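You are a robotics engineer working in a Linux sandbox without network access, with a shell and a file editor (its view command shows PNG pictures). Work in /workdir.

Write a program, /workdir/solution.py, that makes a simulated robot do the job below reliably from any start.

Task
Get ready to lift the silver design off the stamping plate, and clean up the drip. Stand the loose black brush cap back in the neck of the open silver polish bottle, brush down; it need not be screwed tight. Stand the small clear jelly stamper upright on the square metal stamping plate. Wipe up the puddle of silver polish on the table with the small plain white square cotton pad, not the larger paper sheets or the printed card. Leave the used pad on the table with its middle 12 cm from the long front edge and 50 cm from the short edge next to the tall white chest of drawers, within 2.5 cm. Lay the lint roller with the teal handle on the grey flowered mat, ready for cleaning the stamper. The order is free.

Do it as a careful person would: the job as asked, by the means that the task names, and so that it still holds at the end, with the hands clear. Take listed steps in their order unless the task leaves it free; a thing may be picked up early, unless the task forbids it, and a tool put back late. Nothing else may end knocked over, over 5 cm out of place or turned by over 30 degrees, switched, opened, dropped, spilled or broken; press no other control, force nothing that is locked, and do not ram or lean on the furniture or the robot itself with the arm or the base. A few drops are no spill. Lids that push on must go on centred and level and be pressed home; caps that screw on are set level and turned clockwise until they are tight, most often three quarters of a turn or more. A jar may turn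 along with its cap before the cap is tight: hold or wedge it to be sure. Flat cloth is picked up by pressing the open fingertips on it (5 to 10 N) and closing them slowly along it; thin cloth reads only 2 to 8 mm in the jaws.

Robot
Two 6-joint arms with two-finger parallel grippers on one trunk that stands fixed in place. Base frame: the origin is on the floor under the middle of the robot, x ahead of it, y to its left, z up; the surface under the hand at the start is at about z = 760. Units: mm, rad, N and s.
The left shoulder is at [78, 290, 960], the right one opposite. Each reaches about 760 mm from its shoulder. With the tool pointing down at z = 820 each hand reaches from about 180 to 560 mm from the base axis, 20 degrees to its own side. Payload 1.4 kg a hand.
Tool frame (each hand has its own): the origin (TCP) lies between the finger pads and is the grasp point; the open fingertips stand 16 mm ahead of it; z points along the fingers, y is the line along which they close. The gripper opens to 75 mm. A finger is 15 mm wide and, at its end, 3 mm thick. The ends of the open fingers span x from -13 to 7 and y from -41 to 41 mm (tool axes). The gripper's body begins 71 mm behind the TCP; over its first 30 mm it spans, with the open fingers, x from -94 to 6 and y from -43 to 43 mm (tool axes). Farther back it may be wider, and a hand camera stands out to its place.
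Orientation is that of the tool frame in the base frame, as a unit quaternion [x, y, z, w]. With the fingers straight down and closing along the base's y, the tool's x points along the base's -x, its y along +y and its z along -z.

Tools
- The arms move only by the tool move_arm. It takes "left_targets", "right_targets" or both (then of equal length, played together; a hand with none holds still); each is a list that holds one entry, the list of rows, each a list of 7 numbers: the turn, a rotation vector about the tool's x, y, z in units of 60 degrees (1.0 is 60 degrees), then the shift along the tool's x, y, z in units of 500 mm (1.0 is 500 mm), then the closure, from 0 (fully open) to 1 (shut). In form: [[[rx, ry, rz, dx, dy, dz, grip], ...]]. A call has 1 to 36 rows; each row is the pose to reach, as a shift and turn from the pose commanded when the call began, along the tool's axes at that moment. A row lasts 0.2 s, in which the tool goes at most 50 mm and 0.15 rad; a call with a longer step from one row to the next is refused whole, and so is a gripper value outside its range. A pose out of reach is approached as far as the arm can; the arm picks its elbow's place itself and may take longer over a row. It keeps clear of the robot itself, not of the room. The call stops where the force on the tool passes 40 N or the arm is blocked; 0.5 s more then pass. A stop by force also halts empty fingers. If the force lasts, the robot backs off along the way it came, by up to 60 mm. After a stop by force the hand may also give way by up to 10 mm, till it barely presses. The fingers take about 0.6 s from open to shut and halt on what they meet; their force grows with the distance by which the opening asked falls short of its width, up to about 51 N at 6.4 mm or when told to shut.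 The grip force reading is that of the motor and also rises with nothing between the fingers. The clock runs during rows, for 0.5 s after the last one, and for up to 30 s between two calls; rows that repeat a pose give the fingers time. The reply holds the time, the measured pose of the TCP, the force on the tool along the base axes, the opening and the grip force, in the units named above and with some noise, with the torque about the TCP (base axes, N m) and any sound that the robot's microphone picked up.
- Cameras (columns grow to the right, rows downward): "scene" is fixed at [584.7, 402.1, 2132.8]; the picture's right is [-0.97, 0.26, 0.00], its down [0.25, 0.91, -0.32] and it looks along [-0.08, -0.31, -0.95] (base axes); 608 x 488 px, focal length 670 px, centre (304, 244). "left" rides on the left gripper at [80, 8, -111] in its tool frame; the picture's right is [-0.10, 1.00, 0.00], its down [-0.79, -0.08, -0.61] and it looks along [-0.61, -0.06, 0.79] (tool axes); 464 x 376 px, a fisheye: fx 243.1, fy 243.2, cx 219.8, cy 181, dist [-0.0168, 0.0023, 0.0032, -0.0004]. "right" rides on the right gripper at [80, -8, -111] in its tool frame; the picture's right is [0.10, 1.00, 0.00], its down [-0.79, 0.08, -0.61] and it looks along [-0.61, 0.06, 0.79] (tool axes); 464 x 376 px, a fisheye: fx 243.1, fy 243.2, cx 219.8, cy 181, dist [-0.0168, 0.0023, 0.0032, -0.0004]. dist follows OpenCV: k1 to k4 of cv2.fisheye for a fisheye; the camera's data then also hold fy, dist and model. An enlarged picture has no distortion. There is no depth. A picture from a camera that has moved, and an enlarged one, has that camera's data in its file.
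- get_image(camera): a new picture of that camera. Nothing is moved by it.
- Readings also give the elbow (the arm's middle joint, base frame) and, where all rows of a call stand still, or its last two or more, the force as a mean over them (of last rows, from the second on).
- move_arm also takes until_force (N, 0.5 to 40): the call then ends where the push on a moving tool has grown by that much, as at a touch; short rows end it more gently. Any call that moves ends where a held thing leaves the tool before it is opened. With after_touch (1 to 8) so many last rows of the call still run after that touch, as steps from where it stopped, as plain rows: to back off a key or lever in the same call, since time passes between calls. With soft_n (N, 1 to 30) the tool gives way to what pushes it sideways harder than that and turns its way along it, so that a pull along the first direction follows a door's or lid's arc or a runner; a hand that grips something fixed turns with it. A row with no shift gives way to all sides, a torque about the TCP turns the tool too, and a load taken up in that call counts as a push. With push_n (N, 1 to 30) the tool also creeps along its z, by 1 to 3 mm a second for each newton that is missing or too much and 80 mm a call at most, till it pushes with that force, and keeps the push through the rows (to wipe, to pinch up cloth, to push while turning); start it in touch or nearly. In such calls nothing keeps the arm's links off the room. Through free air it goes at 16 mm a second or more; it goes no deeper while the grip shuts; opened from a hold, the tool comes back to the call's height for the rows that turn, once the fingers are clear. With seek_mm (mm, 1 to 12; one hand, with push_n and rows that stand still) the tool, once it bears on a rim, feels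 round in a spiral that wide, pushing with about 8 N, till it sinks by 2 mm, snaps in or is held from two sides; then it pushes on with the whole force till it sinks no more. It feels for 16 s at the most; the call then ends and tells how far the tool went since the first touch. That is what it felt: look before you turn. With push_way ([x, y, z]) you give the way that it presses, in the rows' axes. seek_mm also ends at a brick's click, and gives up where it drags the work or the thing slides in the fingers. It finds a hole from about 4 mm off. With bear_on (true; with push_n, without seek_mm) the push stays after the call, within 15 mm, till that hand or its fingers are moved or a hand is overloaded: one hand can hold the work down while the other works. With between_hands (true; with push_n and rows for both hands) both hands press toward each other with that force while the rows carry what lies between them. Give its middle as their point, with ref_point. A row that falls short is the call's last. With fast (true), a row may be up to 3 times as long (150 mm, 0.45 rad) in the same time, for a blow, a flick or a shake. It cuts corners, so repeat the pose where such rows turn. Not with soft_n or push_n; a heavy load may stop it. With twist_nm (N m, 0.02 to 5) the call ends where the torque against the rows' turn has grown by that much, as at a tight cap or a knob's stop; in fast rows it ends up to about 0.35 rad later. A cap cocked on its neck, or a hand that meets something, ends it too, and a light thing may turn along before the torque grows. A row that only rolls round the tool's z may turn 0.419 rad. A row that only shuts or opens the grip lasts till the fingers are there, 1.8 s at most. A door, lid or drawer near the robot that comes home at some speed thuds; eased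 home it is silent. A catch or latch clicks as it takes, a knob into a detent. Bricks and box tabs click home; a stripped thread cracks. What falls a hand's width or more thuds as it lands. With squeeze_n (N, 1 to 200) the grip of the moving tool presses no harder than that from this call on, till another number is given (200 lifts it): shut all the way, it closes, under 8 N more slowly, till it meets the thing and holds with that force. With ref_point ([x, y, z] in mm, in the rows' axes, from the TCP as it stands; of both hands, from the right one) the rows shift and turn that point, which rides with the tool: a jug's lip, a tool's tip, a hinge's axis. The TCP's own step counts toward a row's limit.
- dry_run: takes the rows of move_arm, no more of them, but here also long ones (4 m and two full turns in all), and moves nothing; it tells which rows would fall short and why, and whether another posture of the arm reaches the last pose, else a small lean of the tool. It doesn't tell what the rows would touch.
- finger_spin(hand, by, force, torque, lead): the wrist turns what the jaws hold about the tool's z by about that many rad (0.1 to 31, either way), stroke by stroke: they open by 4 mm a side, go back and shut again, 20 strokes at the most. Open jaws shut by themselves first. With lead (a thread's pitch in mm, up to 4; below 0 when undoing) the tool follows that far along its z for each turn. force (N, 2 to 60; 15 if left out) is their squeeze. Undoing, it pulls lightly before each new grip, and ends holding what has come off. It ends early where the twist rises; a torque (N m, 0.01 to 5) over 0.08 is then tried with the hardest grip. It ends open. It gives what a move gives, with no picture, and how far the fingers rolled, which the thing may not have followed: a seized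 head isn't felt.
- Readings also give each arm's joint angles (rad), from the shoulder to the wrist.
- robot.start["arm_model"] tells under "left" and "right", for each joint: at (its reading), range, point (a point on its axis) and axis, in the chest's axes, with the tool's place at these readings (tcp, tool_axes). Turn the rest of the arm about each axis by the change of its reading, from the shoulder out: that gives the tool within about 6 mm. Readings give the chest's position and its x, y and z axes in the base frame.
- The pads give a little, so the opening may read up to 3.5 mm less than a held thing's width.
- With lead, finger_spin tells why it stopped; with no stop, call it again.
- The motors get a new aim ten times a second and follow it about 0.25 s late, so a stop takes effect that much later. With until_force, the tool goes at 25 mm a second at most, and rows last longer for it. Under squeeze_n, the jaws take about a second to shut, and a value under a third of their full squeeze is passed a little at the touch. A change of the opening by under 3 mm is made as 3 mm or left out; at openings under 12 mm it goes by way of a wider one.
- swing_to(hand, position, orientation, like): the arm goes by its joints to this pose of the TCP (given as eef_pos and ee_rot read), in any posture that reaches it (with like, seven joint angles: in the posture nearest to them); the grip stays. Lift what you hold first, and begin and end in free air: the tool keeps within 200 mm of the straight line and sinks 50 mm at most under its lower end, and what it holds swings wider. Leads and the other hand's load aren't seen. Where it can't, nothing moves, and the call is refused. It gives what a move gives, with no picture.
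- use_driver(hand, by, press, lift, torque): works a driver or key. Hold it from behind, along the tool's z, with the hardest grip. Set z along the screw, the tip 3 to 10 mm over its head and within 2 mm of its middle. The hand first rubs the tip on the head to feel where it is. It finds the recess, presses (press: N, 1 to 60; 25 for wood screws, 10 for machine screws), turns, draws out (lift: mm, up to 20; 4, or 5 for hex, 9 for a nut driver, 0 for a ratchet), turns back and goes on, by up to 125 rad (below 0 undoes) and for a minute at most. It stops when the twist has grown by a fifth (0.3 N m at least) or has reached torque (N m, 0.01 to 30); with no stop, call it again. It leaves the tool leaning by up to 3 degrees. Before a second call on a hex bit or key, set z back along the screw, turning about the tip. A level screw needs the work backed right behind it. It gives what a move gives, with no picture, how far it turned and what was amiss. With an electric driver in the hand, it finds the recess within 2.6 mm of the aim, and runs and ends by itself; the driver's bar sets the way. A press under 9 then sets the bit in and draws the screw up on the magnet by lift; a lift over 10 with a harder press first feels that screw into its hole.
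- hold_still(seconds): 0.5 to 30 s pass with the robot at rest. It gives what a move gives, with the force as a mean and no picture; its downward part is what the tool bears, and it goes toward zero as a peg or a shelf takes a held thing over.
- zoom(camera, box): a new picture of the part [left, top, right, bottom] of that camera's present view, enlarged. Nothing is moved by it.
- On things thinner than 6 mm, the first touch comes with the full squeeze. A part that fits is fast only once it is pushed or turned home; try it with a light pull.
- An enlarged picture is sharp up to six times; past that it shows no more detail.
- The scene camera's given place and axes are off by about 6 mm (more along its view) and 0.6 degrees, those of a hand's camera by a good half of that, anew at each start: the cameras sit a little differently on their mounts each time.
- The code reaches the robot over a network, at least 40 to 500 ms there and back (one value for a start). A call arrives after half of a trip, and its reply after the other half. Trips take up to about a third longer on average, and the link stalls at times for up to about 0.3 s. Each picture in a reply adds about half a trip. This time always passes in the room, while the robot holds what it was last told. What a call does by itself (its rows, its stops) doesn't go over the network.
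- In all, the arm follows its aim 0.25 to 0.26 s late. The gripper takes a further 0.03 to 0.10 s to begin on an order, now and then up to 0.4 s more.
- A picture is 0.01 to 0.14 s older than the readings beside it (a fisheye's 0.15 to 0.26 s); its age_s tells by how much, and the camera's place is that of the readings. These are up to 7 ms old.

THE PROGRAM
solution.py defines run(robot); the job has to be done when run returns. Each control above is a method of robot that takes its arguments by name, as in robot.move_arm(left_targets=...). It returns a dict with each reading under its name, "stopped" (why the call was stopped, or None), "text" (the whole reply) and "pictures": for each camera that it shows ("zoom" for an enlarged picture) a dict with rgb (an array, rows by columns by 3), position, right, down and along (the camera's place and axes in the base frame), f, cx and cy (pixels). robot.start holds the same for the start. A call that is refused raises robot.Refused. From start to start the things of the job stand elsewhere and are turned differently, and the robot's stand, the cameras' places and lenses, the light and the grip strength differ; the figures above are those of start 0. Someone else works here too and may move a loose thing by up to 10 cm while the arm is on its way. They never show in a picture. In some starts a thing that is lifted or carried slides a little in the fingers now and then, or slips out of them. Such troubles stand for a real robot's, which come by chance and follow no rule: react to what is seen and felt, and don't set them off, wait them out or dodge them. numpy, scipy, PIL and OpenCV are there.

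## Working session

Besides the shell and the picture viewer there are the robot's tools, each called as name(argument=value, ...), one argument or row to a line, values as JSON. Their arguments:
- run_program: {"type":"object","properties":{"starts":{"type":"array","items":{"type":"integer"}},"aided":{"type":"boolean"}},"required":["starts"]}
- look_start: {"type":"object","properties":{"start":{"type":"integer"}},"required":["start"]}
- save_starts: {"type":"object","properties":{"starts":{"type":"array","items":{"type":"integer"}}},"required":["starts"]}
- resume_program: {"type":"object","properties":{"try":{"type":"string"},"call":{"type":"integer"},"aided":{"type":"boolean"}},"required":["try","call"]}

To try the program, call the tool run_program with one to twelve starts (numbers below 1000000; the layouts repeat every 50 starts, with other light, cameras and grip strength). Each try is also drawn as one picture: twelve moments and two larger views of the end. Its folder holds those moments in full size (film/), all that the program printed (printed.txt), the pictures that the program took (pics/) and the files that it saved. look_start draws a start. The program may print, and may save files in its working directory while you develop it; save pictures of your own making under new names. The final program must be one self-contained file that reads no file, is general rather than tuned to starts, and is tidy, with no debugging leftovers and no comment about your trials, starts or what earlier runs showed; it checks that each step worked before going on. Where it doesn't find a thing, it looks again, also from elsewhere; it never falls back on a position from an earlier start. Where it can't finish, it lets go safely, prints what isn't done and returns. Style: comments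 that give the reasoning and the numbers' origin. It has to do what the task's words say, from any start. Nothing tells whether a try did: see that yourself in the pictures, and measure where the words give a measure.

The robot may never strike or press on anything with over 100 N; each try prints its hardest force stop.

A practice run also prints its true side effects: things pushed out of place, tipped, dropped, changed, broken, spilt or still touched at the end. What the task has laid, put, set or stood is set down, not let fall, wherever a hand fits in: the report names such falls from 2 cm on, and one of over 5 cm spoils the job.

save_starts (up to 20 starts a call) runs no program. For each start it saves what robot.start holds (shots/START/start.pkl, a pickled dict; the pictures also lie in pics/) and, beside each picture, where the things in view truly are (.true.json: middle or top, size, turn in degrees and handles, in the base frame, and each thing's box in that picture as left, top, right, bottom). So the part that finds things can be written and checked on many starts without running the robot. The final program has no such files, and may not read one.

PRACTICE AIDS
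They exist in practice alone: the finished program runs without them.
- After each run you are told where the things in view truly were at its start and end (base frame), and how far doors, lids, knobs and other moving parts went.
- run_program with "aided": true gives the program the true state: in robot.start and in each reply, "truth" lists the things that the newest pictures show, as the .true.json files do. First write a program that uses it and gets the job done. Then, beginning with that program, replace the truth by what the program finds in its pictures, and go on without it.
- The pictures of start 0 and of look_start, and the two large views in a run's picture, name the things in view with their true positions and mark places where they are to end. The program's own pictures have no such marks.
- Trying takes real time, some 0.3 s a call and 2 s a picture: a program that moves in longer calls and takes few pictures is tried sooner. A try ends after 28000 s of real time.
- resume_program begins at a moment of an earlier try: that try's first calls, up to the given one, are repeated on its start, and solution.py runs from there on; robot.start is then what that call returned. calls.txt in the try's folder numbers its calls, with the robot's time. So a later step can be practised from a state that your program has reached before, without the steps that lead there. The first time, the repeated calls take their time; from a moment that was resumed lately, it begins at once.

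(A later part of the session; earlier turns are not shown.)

```bash
cd /workdir; sed -n 28,125p src/b_outline.py; cat src/d_plan.py src/e_things.py
```

```text
def lookup(image, uv):
    """Values of an image at any number of places; zero outside of it."""
    flat = uv.reshape(-1, 2).astype(np.float32)
    padded = np.pad(flat, ((0, 512 - len(flat) % 512), (0, 0))).reshape(-1, 512, 2)
    values = cv2.remap(image, padded, None, cv2.INTER_LINEAR)
    return values.reshape(-1, *image.shape[2:])[:len(flat)].reshape(uv.shape[:-1] + image.shape[2:])


def search(score, start, reach, step, halvings=0):
    """The parameters within reach of start that score best, on a grid and then on finer ones."""
    best, reach, step = (np.array(a, float) for a in (start, reach, step))
    counts = np.round(reach / step).astype(int)
    for _ in range(halvings + 1):
        tried = best + np.stack(combinations(*(np.arange(-n, n + 1) for n in counts)), -1) * step
        scores = np.concatenate([score(part) for part in np.array_split(tried, len(tried) // 3000 + 1)])
        best, step, counts = tried[scores.argmax()], step / 2, np.minimum(counts, 2)
    return best, scores.max()


def arc(centre, axis, radius, eye, first=-np.pi, last=np.pi, count=33):
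    """Part of a circle round an axis; the angles count from the side that faces the eye."""
    side = unit(np.cross(axis, eye - centre) + 1e-9)
    near = np.cross(side, axis)
    angles = np.linspace(first, last, count)[:, None]
    return centre[..., None, :] + radius * (np.cos(angles) * near[..., None, :] + np.sin(angles) * side[..., None, :])


def flanks(a, b, radius, eye, count=9):
    """The two side outlines of a cylinder from a to b; radius may be a column, one for each point."""
    axis = unit(b - a)
    away = np.cross(axis, eye - a) + 1e-9
    distance = np.linalg.norm(away, axis=-1, keepdims=True)
    side, toward = away / distance, np.minimum(np.mean(radius) / distance, 1)
    line = a[..., None, :] + np.linspace(0, 1, count)[:, None] * (b - a)[..., None, :]
    return [line + radius * (toward * np.cross(side, axis) + s * np.sqrt(1 - toward ** 2) * side)[..., None, :]
            for s in (1, -1)]


def polyline(vertices, count):
    """Lines through vertices (..., n, 3), each side cut into count pieces."""
    return np.concatenate([np.linspace(vertices[..., i, :], vertices[..., i + 1, :], count, endpoint=False, axis=-2)
                           for i in range(vertices.shape[-2] - 1)] + [vertices[..., -1:, :]], -2)


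def disc(radius):
    return cv2.getStructuringElement(cv2.MORPH_ELLIPSE, (2 * int(radius) + 1,) * 2)


def broad(mask, radius):
    """The parts of a mask in which a disc of so many pixels fits."""
    return cv2.morphologyEx(np.uint8(mask), cv2.MORPH_OPEN, disc(radius)) > 0


class Plan(Edges):
    """Views from one place as one picture of a level rectangle, as if taken straight from above."""

    def __init__(self, views, centre, half, step, margin=0.0):
        self.points, self.step, self.z = grid(centre, np.add(half, margin), step), step, centre[2]
        eye = views[0].C
        cy, cx, f = (eye - self.points[0, 0]) / step + [0.5, 0.5, 0]
        super().__init__(View(dict(rgb=mosaic(views, self.points).astype(np.uint8), position=eye, right=[0, 1, 0],
                                   down=[1, 0, 0], along=-UP, f=f, cx=cx, cy=cy)), 1.2)
        shade, skip = np.log(grey(self.view.rgb) + 12), int(4 / step)
        coarse, rim = shade[::skip, ::skip], int(margin / 4) + 1
        ground = ndimage.percentile_filter(coarse[rim:-rim, rim:-rim], 30, 31)  # of the 12 cm around
        self.relief = shade - cv2.resize(np.pad(ground, rim, "edge"), tuple(self.view.size))

    def blurred(self, image, mm):
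        return cv2.GaussianBlur(np.float32(image), (0, 0), mm / self.step)

    def distance_to(self, mask):
        """A function that gives the level distance of points from a mask; large outside the plan."""
        nearness = np.maximum(100 - self.step * cv2.distanceTransform(np.uint8(~mask), cv2.DIST_L2, 5), 0)
        return lambda points: 100 - lookup(nearness, (points[..., 1::-1] - self.points[0, 0, 1::-1]) / self.step)

    def overhead(self, image, z):
        """An image of this plan, moved so that what is z high appears straight over its place."""
        zoom = self.zoom(z)
        warp = np.column_stack([zoom * np.eye(2), (1 - zoom) * self.view.centre])
        return cv2.warpAffine(image, warp, tuple(self.view.size), flags=cv2.INTER_LINEAR | cv2.WARP_INVERSE_MAP)

    def zoom(self, z):
        return (self.view.C[2] - self.z) / (self.view.C[2] - z)

    def scan(self, lines):
        """Scores at every place for an outline that is given round the origin, at about one height."""
        z = np.concatenate(lines)[:, 2].mean()
        ends = [polyline(line[:, 1::-1], 8) * self.zoom(z) / self.step for line in lines]
        t = unit(np.concatenate([np.diff(e, axis=0) for e in ends]) + 1e-9)
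        uv = np.round(np.concatenate([(e[1:] + e[:-1]) / 2 for e in ends])).astype(int)
        half, total = np.abs(uv).max(), 0
        for channel, weight in enumerate((t[:, 1] ** 2 - t[:, 0] ** 2, -2 * t[:, 0] * t[:, 1])):
            kernel = np.zeros((2 * half + 1,) * 2, np.float32)
            np.add.at(kernel, (uv[:, 1] + half, uv[:, 0] + half), weight / len(uv))
            total = total + cv2.filter2D(self.field[..., channel], -1, kernel, borderType=cv2.BORDER_CONSTANT)
        return self.overhead(total, z)


# ---------------------------------------------------------------- planning

def hand_shape(arm, opening):
    """The hand as balls (x, y, z, radius) in tool axes; from its description and side views."""
    balls = []
    for z, back, thick in ((15.5, -9, 3), (9, -14, 3.5), (2, -19, 4.5), (-6, -25, 6), (-14, -30, 9.5),
                           (-23, -37, 13), (-33, -47, 17.5), (-45, -63, 23), (-57, -86, 28)):
        for x in np.linspace(6.5, back, int((6.5 - back) / 10) + 2):
            for y in (opening / 2, opening / 2 + thick):
                balls += [(x, y, z, 0), (x, -y, z, 0)]
    for x in np.linspace(-2, -89, 6):
        for y in np.linspace(-1, 1, 6):
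            balls += [(x, y * max(38, opening / 2 + 21), -69, 9), (x, y * 38, -86, 9)]
    balls += [(-44, 0, -110, 34), (-44, 0, -135, 34), (-44, 0, -165, 40), (-44, 0, -200, 40), (-85, 0, -103, 16)]
    x, y, z = arm.mount[0]
    balls += [(rod, y, z - 12, 7) for rod in range(-10, 80, 10)] + [(x + 7.5, y, z - 10, 18)]
    return np.array(balls, float)


# An obstacle is a pair: a function that gives the level distance of points from it, and its top.
TABLE = (lambda points: np.zeros(points.shape[:-1]), MAT_Z)


def block(x, radius, top, half=(0, 0), ahead=0.0):
    """An obstacle at a thing's place: a rectangle, so far ahead along its heading, with a rim."""
    R = turn(2, x[2] if len(x) > 2 else 0.0)[:2, :2]

    def distance(points):
        local = (points[..., :2] - x[:2]) @ R - [ahead, 0]
        return np.linalg.norm(np.maximum(np.abs(local) - half, 0), axis=-1) - radius

    return distance, top


STAND = block(np.array([45.0, 0]), 0, 880, (120, 420))  # the plate that bears the robot's arms


def clearance(balls, p, R, obstacles):
    """For each pose, the least gap between balls that ride with it and the obstacles."""
    points = p[:, None] + balls[:, :3] @ R.transpose(0, 2, 1)
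    radii = np.broadcast_to(balls[:, 3], points.shape[:2])
    gaps = np.full(radii.shape, 40.0)
    for distance, top in obstacles:
        low = points[..., 2] - radii < top + 40
        gap = np.hypot(np.maximum(distance(points[low]), 0), np.maximum(points[low][:, 2] - top, 0)) - radii[low]
        gaps[low] = np.minimum(gaps[low], gap)
    return gaps.min(1)


def raised(arm, p, height, plumb=10.0):
    """A place over p: straight up at first, then also a little nearer, for the reach's sake."""
    return p + height * UP - 0.25 * max(height - plumb, 0) * unit((p - arm.shoulder) * [1, 1, 0])


def stretch(arm, p, R, plumb=10.0):
    """How near poses and the way down to them are to the arm's limits; infinite beyond them."""
    cost = 0.0
    for place in (p, raised(arm, p, max(45, plumb), plumb)):
        q, spare = arm.solve(place, R)
        room = np.minimum(q - LOW, HIGH - q).min(-1)
        near = np.exp(-np.abs(spare) / 7) + np.exp(-np.abs(room) / 0.06)
        cost = cost + np.where((spare > 2) & (room > 0.02), near, np.inf)
    return cost


def crowding(arm, p, R, opening, obstacles, plumb=10.0):
    """How near the hand comes to things, at poses and on the way down; infinite where it touches."""
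    balls = hand_shape(arm, opening)
    gaps = [clearance(balls, raised(arm, p, height, plumb), R, obstacles) for height in (0, 12, 28)]
    gap = np.min(gaps + [clearance(balls[balls[:, 2] < -20], p, R, [TABLE])], 0)
    return np.where(gap > 1.5, 3 * np.exp(-np.abs(gap) / 5), np.inf)


def cheapest(cost, further):
    """The least of cost + further(indices) and its index; further is slow, and never below 0."""
    order = np.argsort(cost)[:min(np.isfinite(cost).sum(), 12000)]
    best = (np.inf, 0)
    for first in range(0, len(order), 400):
        part = order[first:first + 400]
        if cost[part[0]] > best[0]:
            break
        total = cost[part] + further(part)
        best = min(best, (total.min(), part[total.argmin()]))
    return best


def grasp_axes(axis, across, pitch, roll):
    """Tool axes for holding a rod: the fingers close across it and point pitch off its axis.

    They come from the side opposite to across, rolled about the axis; the hand's body lies over
    the end to which the axis points, its camera over the other.
    """
    inward = np.cos(roll)[:, None] * across + np.sin(roll)[:, None] * np.cross(axis, across)
    z = np.cos(pitch)[:, None] * axis + np.sin(pitch)[:, None] * inward
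    x = np.cos(pitch)[:, None] * inward - np.sin(pitch)[:, None] * axis
    return np.stack([x, np.cross(z, x), z], -1)


# ---------------------------------------------------------------- the things' shapes

def lifted(x, z):
    return np.stack([x[..., 0], x[..., 1], z + 0 * x[..., 0]], -1)


class Shape:
    """A kind of thing, known by its outline. Its place is x, y and, unless it is round, a heading.

    The least scores lie between those of the real thing and of the best look-alike on this table.
    """

    headings = ()

    def __init__(self, name, least, least_close):
        self.name, self.least, self.least_close = name, least, least_close

    def blocks(self, x):
        return []

    def fit(self, view, x, reach, edges=None):
        """The place within reach mm of x that fits a view best, and its score."""
        size = np.linalg.norm(lifted(x, MAT_Z) - view.C) / view.f[0]  # mm a pixel
        scale = np.array([1, 1, 1 / self.radius])[:len(x)]
        coarse = max(0.8, reach / 8)
        for blur, step, halvings in ((max(coarse / size, 1.2), coarse, 0), (1.3, coarse / 2, 2)):
            seen = edges or Edges(view, blur)
            x, score = search(lambda x: seen.score(self.lines(x, view.C)), x,
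                              np.minimum(reach, [99, 99, 6 * step][:len(x)]) * scale, step * scale, halvings)
            reach = 2 * step
        return x, score

    def find(self, plan, count=8):
        """The likeliest places in a plan, with their scores, the best first."""
        best, which = np.full_like(plan.relief, -9), np.zeros(plan.relief.shape, np.uint8)
        for index, scan in enumerate(self.scans(plan)):
            which[scan > best] = index
            best = np.maximum(best, scan)
        cue = self.cue(plan)
        scores, found = best + cue, []
        for _ in range(count):
            row, column = k = np.unravel_index(scores.argmax(), scores.shape)
            cv2.circle(scores, (int(column), int(row)), int(6 / plan.step), -9.0, -1)
            start = np.append(plan.points[k][:2], self.headings[which[k]:][:1])
            x, score = self.fit(plan.view, start, 0.8, plan)
            found.append((x, self.judge(plan, x, score + cue[k])))
        return sorted(found, key=lambda f: -f[1])

    def scans(self, plan):
        return (plan.scan(self.lines(np.array([0, 0, angle]), 1e4 * UP)) for angle in self.headings)

    def cue(self, plan):
        """A map of what speaks against a place apart from its outline; 0 where nothing does."""
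        return np.zeros_like(plan.relief)

    def judge(self, plan, x, score):
        return score


class Upright(Shape):
    """A round thing that stands; its rings are (radius, z)."""

    def __init__(self, name, least, least_close, rings, tiers):
        super().__init__(name, least, least_close)
        self.rings, self.tiers = rings, tiers
        self.radius = max(radius for radius, _ in rings)

    def blocks(self, x):
        return [block(x, radius, top) for radius, top in self.tiers]

    def lines(self, x, eye):
        return [arc(lifted(x, z), UP, radius, eye) for radius, z in self.rings]

    def scans(self, plan):
        return [np.mean([plan.scan([ring]) for ring in self.lines(np.zeros(2), np.array([1.0, 0, 1e4]))], 0)]


class Stamper(Upright):
    WAIST = np.interp(np.linspace(0, 5, 21), range(6), [14.7, 14.2, 13.8, 14.2, 15.1, 15.9])[:, None]

    def lines(self, x, eye):
        """A hand camera looks at it slantwise, and so also sees its waist."""
        waist = flanks(lifted(x, 766.0), lifted(x, 796.0), self.WAIST, eye, len(self.WAIST))
        return super().lines(x, eye) + waist * bool(eye[2] < 1500)

    def cue(self, plan):
        """Its rings are faint, but its head is milky: nothing in it is as dark as the bare mat."""
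        darkest = cv2.erode(plan.blurred(plan.relief, 1.0), disc(10 / plan.step))
        return plan.overhead(np.clip(darkest, 0, 0.2), 812.0) - 0.2


class Glass(Shape):
    """The open bottle as a hand camera sees it, slantwise; arcs are (radius, z, first and last angle, points)."""

    radius = 13.75

    def __init__(self, least_close, arcs):
        super().__init__("the open bottle", None, least_close)
        self.arcs = arcs

    def lines(self, x, eye):
        return [arc(lifted(x, z), UP, radius, eye, *span) for radius, z, *span in self.arcs]


class Square(Shape):
    headings = np.radians(np.arange(0, 90, 3.0))

    def __init__(self, name, least, least_close, side, z):
        super().__init__(name, least, least_close)
        self.radius, self.z = side / 2, z

    def lines(self, x, eye):
        out = [heading(x[..., 2] + k * np.pi / 2)[..., None, :] * self.radius for k in range(5)]
        middle = lifted(x, self.z)[..., None, :]
        return [middle + out[k] + np.linspace(-0.9, 0.9, 21)[:, None] * out[k + 1] for k in range(4)]


class Plate(Square):
    def cue(self, plan):
        """A sheet's corner has two of its sides, but is plain; the plate is etched all over."""
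        detail = np.abs(plan.blurred(plan.relief, 0.4) - plan.blurred(plan.relief, 1.0))
        busy = np.minimum(plan.blurred(np.minimum(detail, 0.04), 3) / 0.02, 1)
        return 0.8 * (plan.blurred(busy, 12) - 1)


CAP_RADIUS, CAP_LENGTH, BRUSH_END = 8.15, 32.0, 61.0  # the last counts from the cap's top


def cap_lines(top, axis, eye):
    """The outline of the cap and its stem; axis points from its top to the brush."""
    mouth = top + CAP_LENGTH * axis
    return [*flanks(top, mouth, CAP_RADIUS, eye, 17), arc(top + 0.8 * axis, axis, 8.0, eye, 1.2, 5.08, 11),
            arc(mouth, axis, CAP_RADIUS, eye, -1.3, 1.3, 11), *flanks(mouth + 3 * axis, mouth + 16 * axis, 2.0, eye, 6)]


class LyingCap(Shape):
    """Its place is that of the middle of its body, which is black and has no pattern."""

    headings = np.radians(np.arange(0, 360, 6.0))
    radius, z = CAP_LENGTH / 2, MAT_Z + 9

    def lines(self, x, eye):
        axis = heading(x[..., 2])
        return cap_lines(lifted(x, self.z) - self.radius * axis, axis, eye)

    def blocks(self, x):
        return [block(x, 0, self.z + CAP_RADIUS, (self.radius, CAP_RADIUS))]

    def cue(self, plan):
        dark = plan.blurred(plan.relief < -0.35, 4)
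        return plan.overhead(np.minimum(dark, 0.6), self.z) - 0.6

    def judge(self, plan, x, score):
        along = plan.along(grid(lifted(x, self.z + 3), (13, 6), 1.0, x[2]).transpose(1, 0, 2))
        return score + along.mean() + 2 * np.minimum(along, 0).mean()  # its shading runs lengthwise


class Roller(Shape):
    """Its heading points from the handle to the roll; its place is where the two meet."""

    radius, z = 106.5, TABLE_Z + 23
    ROLL_RADIUS, ROLL_END = 23.0, 103.0
    HANDLE = ((-104, 7.0), (-88, 11.0), (-60, 10.4), (-14, 7.6))  # place along it, radius

    def lines(self, x, eye):
        middle, axis = lifted(x, self.z), heading(x[..., 2])
        side = unit(np.cross(axis, eye - middle))[..., None, :]
        places = np.linspace(-104, -14, 25)[:, None]
        spine = middle[..., None, :] + places * axis[..., None, :]
        radii = np.interp(places, *zip(*self.HANDLE))
        ends = [middle + s * axis for s in (2.0, self.ROLL_END)]
        return [spine + radii * side, spine - radii * side, arc(middle - 106 * axis, axis, 5.5, eye, 1.6, 4.7, 5),
                *flanks(*ends, self.ROLL_RADIUS, eye, 13),
                *(arc(end, axis, self.ROLL_RADIUS, eye, -1.3, 1.3, 15) for end in ends)]

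    def blocks(self, x):
        return [block(x, 0, self.z + 23, (56, self.ROLL_RADIUS), 50), block(x, 0, self.z + 11, (53, 11), -53)]

    def find(self, plan, count=8):
        """Tries each long teal patch as the handle, either way round."""
        hue, saturation, _ = cv2.split(cv2.cvtColor(cv2.GaussianBlur(plan.view.rgb, (0, 0), 1), cv2.COLOR_RGB2HSV))
        teal = plan.overhead(np.uint8((np.abs(hue - 94.0) < 14) & (saturation > 75)), self.z)
        labels, count = ndimage.label(broad(teal, 3 / plan.step))
        found = []
        for label in range(1, count + 1):
            xy = plan.points[labels == label][:, :2]
            _, spread, (along, _) = np.linalg.svd(xy - xy.mean(0), full_matrices=False)
            length, width = np.sqrt(12 / len(xy)) * spread
            if 70 < length < 135 and 12 < width < 32:
                for axis in (along, -along):
                    start = xy.mean(0) + axis * ((xy - xy.mean(0)) @ axis).min() + self.radius * axis
                    found.append(self.fit(plan.view, np.append(start, np.arctan2(axis[1], axis[0])), 8))
        return sorted(found, key=lambda f: -f[1])


NECK_Z, SEATED_Z = 808.5, 834.2  # the bottle's rim, and the top of the cap in its place
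STRAIGHT = 6.0  # the cap's top is nearer than this to the bottle's axis only in its place
RIM, BODY = [(4.125, NECK_Z), (5.625, NECK_Z)], [(12.75, 787), (13.75, 762.25)]
FOOT = (13.5, 761.7, -1.2, 1.2, 17)
# The rim, the thread, the lower end of the bore, the polish, the shoulder; and what the cap leaves in sight.
NECK = Glass(0.33, RIM + [(5.9, 805.7, -2.2, 2.2, 24), (4.0, 797.4, 1.9, 4.4, 14), (12.1, 789.5),
                          (13.6, 791.5, 1.4, 4.9, 19), FOOT])
UNDER_CAP = Glass(0.32, [(5.9, 805.7, -1.1, 1.1, 9), (5.9, 798.2, -1.1, 1.1, 9), (12.1, 789.5, -1.5, 1.5, 21), FOOT])
BOTTLE = Upright("the open bottle", 0.42, 0.3, RIM + BODY, [(14, 795), (7, NECK_Z)])
CAPPED = Upright("the capped bottle", 0.42, 0.3, [(8.0, SEATED_Z - 0.8)] + BODY, [(14, 795), (8.2, SEATED_Z)])
STAMPER = Stamper("the stamper", 0.27, 0.26, [(14.9, 761.5), (16.7, 799.5), (16.6, 804.25), (13.1, 816)], [(17, 819)])
NAIL_STAND = Upright("a nail stand", 0.42, 0.3, [(15.85, 762), (11.25, 762)], [(17, 796)])
PLATE = Plate("the plate", 0.3, 0.18, 59.4, MAT_Z + 1)
PAD = Square("the cotton pad", 0.6, 0.12, 55, TABLE_Z + 2)
CAP = LyingCap("the brush cap", 0.6, 0.25)
ROLLER = Roller("the lint roller", 0.55, 0.25)
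```

```bash
cd /workdir; cat src/f_survey.py; cat src/h_job.py
```

```text
# ---------------------------------------------------------------- the table as a whole

class Survey:
    """What the scene camera shows while the arms are parked; left tells where hands have left things."""

    def __init__(self, mat, left):
        self.mat = mat
        mat.refresh()
        self.half = np.abs(mat.outline() - mat.centre).max(0)[:2]
        self.near = Plan(mat.views, mat.centre, self.half, 0.4, 25)
        middle, half = at_height(mat.centre + [-130, 40, 0], TABLE_Z), (320, 500)
        self.wide = Plan(mat.scene.cover(corners(middle, half), 0.9), middle, half, 1.0)
        self.places, self.left = {}, left
        for shape in (BOTTLE, CAPPED, PLATE, CAP, STAMPER):
            self.seek(shape, self.near)
        for shape in (ROLLER, PAD):
            self.seek(shape, self.wide)
        known = [x[:2] for x in (self[BOTTLE], self[CAPPED], self[STAMPER]) if x is not None]
        self.stands = [x for x, score in NAIL_STAND.find(self.near) if score > NAIL_STAND.least
                       and all(np.linalg.norm(x - other) > 20 for other in known)]
        self.clutter = self._clutter()

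    def __getitem__(self, shape):
        return self.places.get(shape)

    def seek(self, shape, plan):
        """Notes the place at which a plan shows a thing, if it does.

        Where a hand has just seen it, a fainter outline will do: the soaked pad is as dull as the table.
        """
        found = [(x, score, shape.least) for x, score in shape.find(plan, 12)]
        if shape in self.left:
            found.insert(0, (*shape.fit(plan.view, self.left[shape], 4, plan), 0.7 * shape.least))
        for x, score, least in found:
            if score > least and self._credible(shape, x, score, plan):
                self.places[shape] = x
                return

    def _credible(self, shape, x, score, plan):
        if shape is CAPPED:  # the other bottles have caps, too
            return self[BOTTLE] is None and CAPPED in self.left and np.linalg.norm(x - self.left[CAPPED]) < 110
        if shape is STAMPER:  # other things' rings are like its own
            return all(rival.fit(plan.view, x, 6, plan)[1] < max(0.5, 1.3 * score) for rival in (NAIL_STAND, BOTTLE, CAPPED))
        if shape is CAP:
            return self[CAPPED] is None
        if shape is PLATE:  # a corner of the mat has two of its sides
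            return self.on_mat(lifted(x, MAT_Z), 36)
        return shape is not PAD or not self.on_mat(lifted(x, MAT_Z), 0)  # the sheets lie on the mat

    def on_mat(self, points, margin):
        return (np.abs(self.mat.local(points)) < MAT_HALF - margin).all(-1)

    def around(self):
        """A sharp plan that also takes in the table round the mat."""
        return Plan(self.mat.scene.cover(self.mat.outline(125), 0.4), self.mat.centre, self.half + 125, 0.4)

    def obstacles(self, without=None):
        things = [(shape, x) for shape, x in self.places.items() if shape is not without]
        things += [(NAIL_STAND, x) for x in self.stands]
        return [part for shape, x in things for part in shape.blocks(x)] + self.clutter + [STAND]

    def _clutter(self):
        """Whatever has sharp edges beside and behind the mat, taken as tall as it might be for its width."""
        plan = self.wide
        shade = np.log(plan.view.rgb + 12.0)
        sharp = np.linalg.norm(plan.blurred(shade, 0.9) - plan.blurred(shade, 2.5), axis=2) > 0.04
        sharp &= ndimage.minimum_filter(plan.seen, 15) & ~self.on_mat(plan.points, -9)
        sharp &= self.mat.local(plan.points)[..., 0] > -MAT_HALF[0] - 10
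        for shape, x in self.places.items():
            for distance, _ in shape.blocks(x):
                sharp &= distance(plan.points) > 20
        found = []
        for gap, width, height in ((3, 4, 15), (8, 22, 72), (3, 58, 180)):  # pens, polish bottles, jars
            mask = ndimage.binary_fill_holes(cv2.morphologyEx(np.uint8(broad(sharp, 1)), cv2.MORPH_CLOSE, disc(gap)))
            mask &= ~self.on_mat(plan.points, -9)
            found.append((plan.distance_to(broad(mask, width / 2)), TABLE_Z + height))
        return found

    def bare_mat(self):
        """A function that tells how far points lie inside the part of the mat on which nothing is."""
        plan = self.near
        shade, mat = np.log(grey(plan.view.rgb) + 12), self.on_mat(plan.points, 0) & plan.seen
        pale = np.maximum(plan.relief, shade - np.percentile(shade[mat], 30) - 0.25)
        taken = broad(plan.blurred(pale, 1.0) > 0.3, 14 / plan.step) | ~mat  # sheets and cards
        things = self.obstacles(ROLLER)
        if self[PLATE] is not None:
            things.append(block(self[PLATE], 0, MAT_Z, (30, 30)))
        for distance, _ in things:
            taken |= distance(plan.points) < 1
        inside = plan.distance_to(taken)
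        return lambda points: inside(points) * self.on_mat(points, 0)

    def puddles(self, plan):
        """The patches of polish on the bare table, as their points in a plan of 1 mm, the largest first.

        Silver is hardly darker than the table, but bluer by about 8 per cent, also in a shadow.
        """
        shade = np.log(plan.view.rgb + 12.0)
        tint = plan.blurred(shade[..., 2] - shade[..., 0], 1.5)
        tint -= cv2.resize(ndimage.median_filter(tint[::5, ::5], 19), tuple(plan.view.size))
        before_mat = -MAT_HALF[0] - self.mat.local(plan.points)[..., 0]
        bare = ndimage.minimum_filter(plan.seen, 15) & (before_mat > 10) & (before_mat < 215)  # within the table
        things = self.obstacles()[:-1] + ([] if self[PAD] is None else [block(self[PAD], 0, TABLE_Z, (27, 27))])
        for distance, _ in things:
            bare &= distance(plan.points) > 5
        bluish = np.uint8(broad((tint > 0.03) & bare, 2))
        labels, _ = ndimage.label(cv2.morphologyEx(bluish, cv2.MORPH_CLOSE, disc(8)))  # a shadow can split it
        found = []
        for label, box in enumerate(ndimage.find_objects(labels), 1):
            around = tuple(slice(max(side.start - 8, 0), side.stop + 8) for side in box)
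            patch = labels[around] == label
            plain = np.abs(plan.relief[around][cv2.dilate(np.uint8(patch), disc(7)) > 0]) < 0.4
            if patch.sum() > 40 and max(patch.shape) < 120 and plain.mean() > 0.95 and tint[around][patch].max() < 0.2:
                found.append(plan.points[around][patch])
        return sorted(found, key=len, reverse=True)


def table_edge(views, start, out, half):
    """A point of the table's edge and its outward direction, or None.

    It is sought along rays from start outward, up to half to either side. The wooden floor beyond
    the edge is far redder than the table; a shadow's edge makes no such step.
    """
    side, offsets, reach = np.cross(UP, out), np.arange(-half, half + 1, 2.0), np.arange(320.0)
    rgb = mosaic(views, start + offsets[:, None, None] * side + reach[:, None] * out)
    shade = np.log(rgb + 12)
    step = ndimage.gaussian_filter(shade[..., 0] - shade[..., 2], (0.7, 3), order=(0, 1))
    step *= ndimage.minimum_filter1d(rgb.max(2), 17, axis=1) > 0
    first = (step > 0.015).argmax(1)
    k, rise = peak(np.where(np.abs(reach - first[:, None] - 5) <= 8, step, 0))
    offsets, k = offsets[rise > 0.02], k[rise > 0.02]
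    if len(k) < 10:
        return None
    fit = least_squares(lambda v: v[0] + v[1] * offsets - k, [np.median(k), 0], loss="cauchy", f_scale=2, x_scale=[1, 0.01])
    good = np.abs(fit.fun) < 3
    if good.sum() < max(10, 0.6 * len(k)) or abs(fit.x[1]) > 0.2:
        return None
    middle = offsets[good].mean()
    return start + middle * side + (fit.x[0] + fit.x[1] * middle) * out, unit(out - fit.x[1] * side)


# ---------------------------------------------------------------- wiping

class PadSlide:
    """Slides the pad over the table under the fingertips, along the first route that an arm can do.

    A route is a list of stops: x, y, and within how many mm. The pace is 25 mm a second; slower,
    the pad soaks up no more, and only pushes what it cannot hold ahead of it as one bead.
    """

    OPENING, PUSH, STEP = 24.0, 1, 5.0  # the joints' friction adds some newtons to the push

    def __init__(self, arms, survey, routes):
        self.x, self.pressing = survey[PAD], False
        for self.stops in routes:
            self.cost, self.R, self.arm = min((self.plan(arm, survey) for arm in arms), key=lambda plan: plan[0])
            if np.isfinite(self.cost):
                return
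        raise Trouble("neither arm can slide the pad along its way")

    def plan(self, arm, survey):
        """The hand keeps its axes all the way, and a centimetre of reach in hand for its corrections."""
        places = lifted(np.array([self.x[:2]] + [stop[:2] for stop in self.stops]), PAD.z + FINGER[3, 2])
        azimuth = np.radians(np.arange(-120, 121, 5.0))
        R, cost = leaning(azimuth, 0.0), (azimuth + 0.96 * arm.sign) ** 2  # this way the camera also sees the mat
        for p in polyline(places, 3):
            p = np.tile(p, (len(R), 1))
            cost += stretch(arm, p, R) + crowding(arm, p, R, self.OPENING, survey.obstacles())
            cost[arm.solve(p, R)[1] < 10] = np.inf
        return cost.min(), R[cost.argmin()], arm

    def over(self, height):
        return lifted(self.x, PAD.z + FINGER[3, 2] + height), self.R

    def run(self):
        self.arm.swing([self.arm.aside(300, 400, 0.5), self.arm.solve(*self.over(130))[0]], opening=self.OPENING)
        self.press()
        while self.stops:
            *stop, within = self.stops[0]
            self.slide(stop, within)
            self.stops = self.stops[1:]

    def press(self):
        arm = self.arm
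        arm.swing([arm.solve(*self.over(60))[0]], opening=self.OPENING)
        arm.locate()
        for height, reach in ((22, 12), (4, 6)):
            self.x = sight(arm, PAD, self.x, reach)
            arm.approach(*self.over(height))
        self.pressing = True
        arm.play([arm.aim] * 8, push_n=self.PUSH)

    def slide(self, stop, within):
        """The joints' friction and the pad's slip take up a part of each go, so each is checked by sight."""
        arm = self.arm
        for _ in range(8):
            way, before = lifted(stop - self.x[:2], 0.0), arm.pose()[0]
            if np.linalg.norm(way) < within:
                return
            arm.glide(before + way, self.STEP, push_n=self.PUSH)
            arm.locate()
            here = arm.pose()[0]
            self.x = sight(arm, PAD, self.x + at_height(here - before, 0), 10)
            if np.linalg.norm(here[:2] - self.x[:2]) > 14:  # the fingers have slid toward its edge
                self.release()
                self.press()
        if np.linalg.norm(stop - self.x[:2]) > within + 5:
            raise Trouble("the pad does not follow the fingers")

    def clings(self, pressed):
        """Whether the pad is still where the camera saw it under the fingers, not on the table."""
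        view = self.arm.picture()
        return PAD.fit(view.placed(pressed.C, pressed.R), self.x, 5)[1] > PAD.fit(view, self.x, 10)[1]

    def release(self):
        """Takes the sideways pull off, lest the hand flick the pad, and lifts.

        A wet pad can cling to the fingertips; then they are spread farther before the next lift.
        """
        arm = self.arm
        for opening in (32, 50, OPEN) if self.pressing else ():
            p, R = arm.forward(arm.joints())
            arm.play(arm.rows([arm.inverse(at_height(p, arm.aim[0][2]), R)[0]], 8))
            arm.jaws(opening)
            pressed = arm.camera()
            for _ in range(3):  # the aim has crept down by an unknown way
                if arm.camera().C[2] < pressed.C[2] + 12:
                    arm.glide(arm.pose()[0] + 18 * UP, 4)
            arm.locate()
            if not self.clings(pressed):
                break
            arm.glide(self.over(2)[0], 4)
        if self.pressing:
            arm.rise(30)
            arm.swing([arm.inverse(*arm.aim)[0]])
        self.pressing = False


# ---------------------------------------------------------------- the job

class Job:
    """Looks, does the first step that is still open, and looks again, till all are done."""

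    TRIES = 4
    FROM_FRONT, FROM_SIDE = 120.0, 500.0  # the pad's place

    def __init__(self, robot):
        self.robot = robot
        self.arms = [Arm(robot, side) for side in ("right", "left")]
        for arm in self.arms:
            for y in (470, 400, 330):  # over the plain table the fingers' outlines are clear
                arm.swing([arm.aside(300, y, 0.6)])
                if arm.find_fingers():
                    break
            arm.park()
        self.mat = thrice(lambda: Mat(SceneCamera(robot)))
        for arm in self.arms:
            self.calibrate(arm)
        self.survey = self.pad_goal = self.lean = None
        self.left = {}
        self.wipes = 0

    def calibrate(self, arm):
        """Sees the mat in postures as different as those that the steps will need."""
        arm.mat = self.mat
        for x, y, z, lean, roll in ((-130, 90, 900, 0.25, 0), (-60, 60, 880, 0.55, 1.5), (-60, 60, 880, 0.55, -1.5),
                                    (-30, 40, 880, 0.75, 0)):
            p = at_height(self.mat.centre + [x, -arm.sign * y, 0], z)
            q, spare = arm.solve(p, leaning(np.arctan2(*(p - arm.shoulder)[1::-1]), lean) @ turn(2, roll))
            if spare > 3:
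                arm.swing([q])
                arm.locate()
        arm.park()

    # -- finding

    def other_plans(self):
        yield self.survey.around()
        yield from self.hand_plans(0.6)

    def hand_plans(self, step):
        """The parts of the table that each hand can get over."""
        for arm in self.arms[::-1]:
            plans = []
            for x, y, lean in ((-290, 380, 0), (-290, 130, 0), (-130, 100, 0.35), (-130, 300, 0.35)):
                p = at_height(self.mat.centre + [x, -arm.sign * y, 0], 960)
                out = unit((p - arm.shoulder) * [1, 1, 0])
                R = leaning(np.arctan2(out[1], out[0]), lean)
                if np.isfinite(stretch(arm, p, R)):
                    arm.swing([arm.solve(p, R)[0]], opening=OPEN)
                    centre = at_height(p + 250 * lean * out, MAT_Z)
                    plans.append(Plan([arm.locate() or arm.picture()], centre, (190, 190), step))
            arm.park()
            yield from plans

    def need(self, *shapes):
        plans = self.other_plans()
        while missing := [shape for shape in shapes if self.survey[shape] is None]:
            plan = next(plans, None)
            if plan is None:
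                raise Trouble(f"{missing[0].name} is nowhere to be seen")
            for shape in missing:
                self.survey.seek(shape, plan)

    def find_pad_goal(self):
        """Measures from the table's edges. The chest of drawers is on the robot's right.

        That corner is beyond the scene camera's picture, so the right hand looks at it, from where
        it also sees the mat and thus knows its own place. It looks at the front edge, too, where
        the robot's stand hides that from the scene camera.
        """
        if self.pad_goal is not None:
            return self.pad_goal
        arm, scene, back = self.arms[0], [self.mat.scene.picture()], heading(np.pi)
        x = self.mat.centre[0] - 220
        front = (table_edge(scene, np.array([x, -250, TABLE_Z]), back, 200)
                 or table_edge(scene, np.array([x, -520, TABLE_Z]), back, 80))
        goal = None
        try:
            for dx, dy, z, lean in ((-230, -430, 1000, 0.15), (-260, -480, 1020, 0.2), (-280, -400, 1060, 0.25)):
                p = at_height(self.mat.centre + [dx, dy, 0], z)
                arm.swing([arm.aside(300, 400, 0.5), arm.solve(p, leaning(-0.4, lean))[0]], opening=OPEN)
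                self.robot.hold_still(seconds=0.5)
                picture = arm.picture()
                located = self.mat.locate(picture, 12) or self.mat.locate(picture, 36)
                hand = [located or picture]
                point, out = front or table_edge(hand, np.array([x, -560, TABLE_Z]), back, 60) or (None, None)
                if point is None:
                    continue
                right = np.cross(UP, out)
                side = table_edge(hand, point - 40 * out + (-500 - point[1]) / right[1] * right, right, 21)
                if side is not None:
                    goal = point - self.FROM_FRONT * out + ((side[0] - point) @ right - self.FROM_SIDE) * right
                    if located:
                        break
        finally:
            arm.park()
        if goal is None:
            raise Trouble("the table's corner is not to be seen")
        self.pad_goal = goal[:2]
        return self.pad_goal

    # -- the steps, and how each is seen to be done

    def perform(self, action):
        try:
            action.run()
        finally:
            with contextlib.suppress(Trouble):
                action.release()
            action.arm.withdraw()

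    def cap_is_in(self):
        return self.survey[CAPPED] is not None and np.linalg.norm(self.lean) < STRAIGHT

    def put_cap_in(self):
        apart = self.survey[CAP] is not None and self.survey[BOTTLE] is not None
        if self.lean is None or apart:
            self.need(CAP, BOTTLE)
            action = CapErrand(self.arms, self.survey)
        else:
            action = CapPinch(self.arms, self.survey, self.left[CAPPED], self.lean)
        try:
            self.perform(action)
        finally:
            if action.lean is not None:
                self.left[CAPPED], self.lean = action.bottle, action.lean

    def stamper_stands(self):
        stamper, plate = self.survey[STAMPER], self.survey[PLATE]
        return stamper is not None and plate is not None and np.linalg.norm(stamper - plate[:2]) < 12

    def stand_stamper(self):
        self.need(STAMPER, PLATE)
        if not self.stamper_stands():
            self.perform(StamperErrand(self.arms, self.survey))

    def roller_lies(self):
        x = self.survey[ROLLER]
        return x is not None and self.survey.on_mat(lifted(x, MAT_Z) + np.outer([-60, 95], heading(x[2])), 0).all()

    def lay_roller(self):
        self.need(ROLLER)
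        if not self.roller_lies():
            self.perform(RollerErrand(self.arms, self.survey))

    def is_wiped(self):
        """The pad is full with about four fifths of the puddle's 1100 mm²; the rest can only be thinned out."""
        left = sum(map(len, self.survey.puddles(self.survey.wide)))
        return self.wipes > 0 and left < (150 if self.wipes == 1 else 350)

    def find_puddle(self):
        for plan in itertools.chain([self.survey.wide], self.hand_plans(1.0)):
            for puddle in self.survey.puddles(plan):
                return puddle.mean(0)
        raise Trouble("the puddle is nowhere to be seen")

    def wipe(self):
        """Round the puddle, then through it in one stroke that goes on toward the pad's place.

        What the pad cannot hold would be left as a bead where the stroke turns or ends; a long
        stroke rubs it out. The lane leaves room for half the puddle and half the pad's diagonal.
        """
        self.need(PAD)
        goal, middle = (*self.find_pad_goal(), 6), self.find_puddle()
        axes = -turn(2, self.mat.yaw)[:2, :2].T  # away from the mat, and to the right

        def stop(aside, along, within):
            return (*(middle[:2] + [aside, along] @ axes), within)

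        behind = (self.survey[PAD][:2] - middle[:2]) @ axes[1] + 30
        lead = [stop(68, along, 12) for along in (62, -62) if along < behind] + [stop(0, -62, 5)]
        routes = [lead + [stop(0, 240, 30), goal]] + [lead + [stop(0, along, 20)] for along in (200, 150, 100)]
        slide = PadSlide(self.arms, self.survey, routes)
        to_come = len(slide.stops) - len(lead)
        try:
            self.slide_pad(slide)
        finally:
            self.wipes += len(slide.stops) <= to_come

    def pad_lies(self):
        pad = self.survey[PAD]
        return pad is not None and self.pad_goal is not None and np.linalg.norm(pad[:2] - self.pad_goal) < 11

    def leave_pad(self):
        """Where no arm reaches both the pad and its place, one brings it half way for the other."""
        self.need(PAD)
        goal = self.find_pad_goal()
        if not self.pad_lies():
            half_way = (goal + self.survey[PAD][:2]) / 2
            self.slide_pad(PadSlide(self.arms, self.survey, [[(*goal, 6)], [(*half_way, 15)]]))

    def slide_pad(self, slide):
        try:
            self.perform(slide)
        finally:
            self.left[PAD] = slide.x

    def work(self):
        """Returns the steps that are not done. The cap is first, since it lies against the plate."""
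        steps = {"stand the brush cap in the bottle": (self.cap_is_in, self.put_cap_in),
                 "stand the stamper on the plate": (self.stamper_stands, self.stand_stamper),
                 "lay the lint roller on the mat": (self.roller_lies, self.lay_roller),
                 "wipe up the puddle": (self.is_wiped, self.wipe),
                 "leave the pad at its place": (self.pad_lies, self.leave_pad)}
        tries = dict.fromkeys(steps, 0)
        while True:
            self.survey = thrice(lambda: Survey(self.mat, self.left))
            undone = [name for name, (done, _) in steps.items() if not done()]
            name = min(undone, key=lambda name: tries[name] // 2, default=None)  # after two tries, others go first
            if name is None or tries[name] >= self.TRIES:
                return undone
            tries[name] += 1
            try:
                steps[name][1]()
            except (Trouble, self.robot.Refused) as trouble:
                print(f"Could not {name} this time: {trouble}")


def run(robot):
    try:
        undone = Job(robot).work()
    except (Trouble, robot.Refused) as trouble:
        print(f"The job is not done: {trouble}")
        return
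    print("Not done: " + "; ".join(undone) if undone else "All steps are done.")
```

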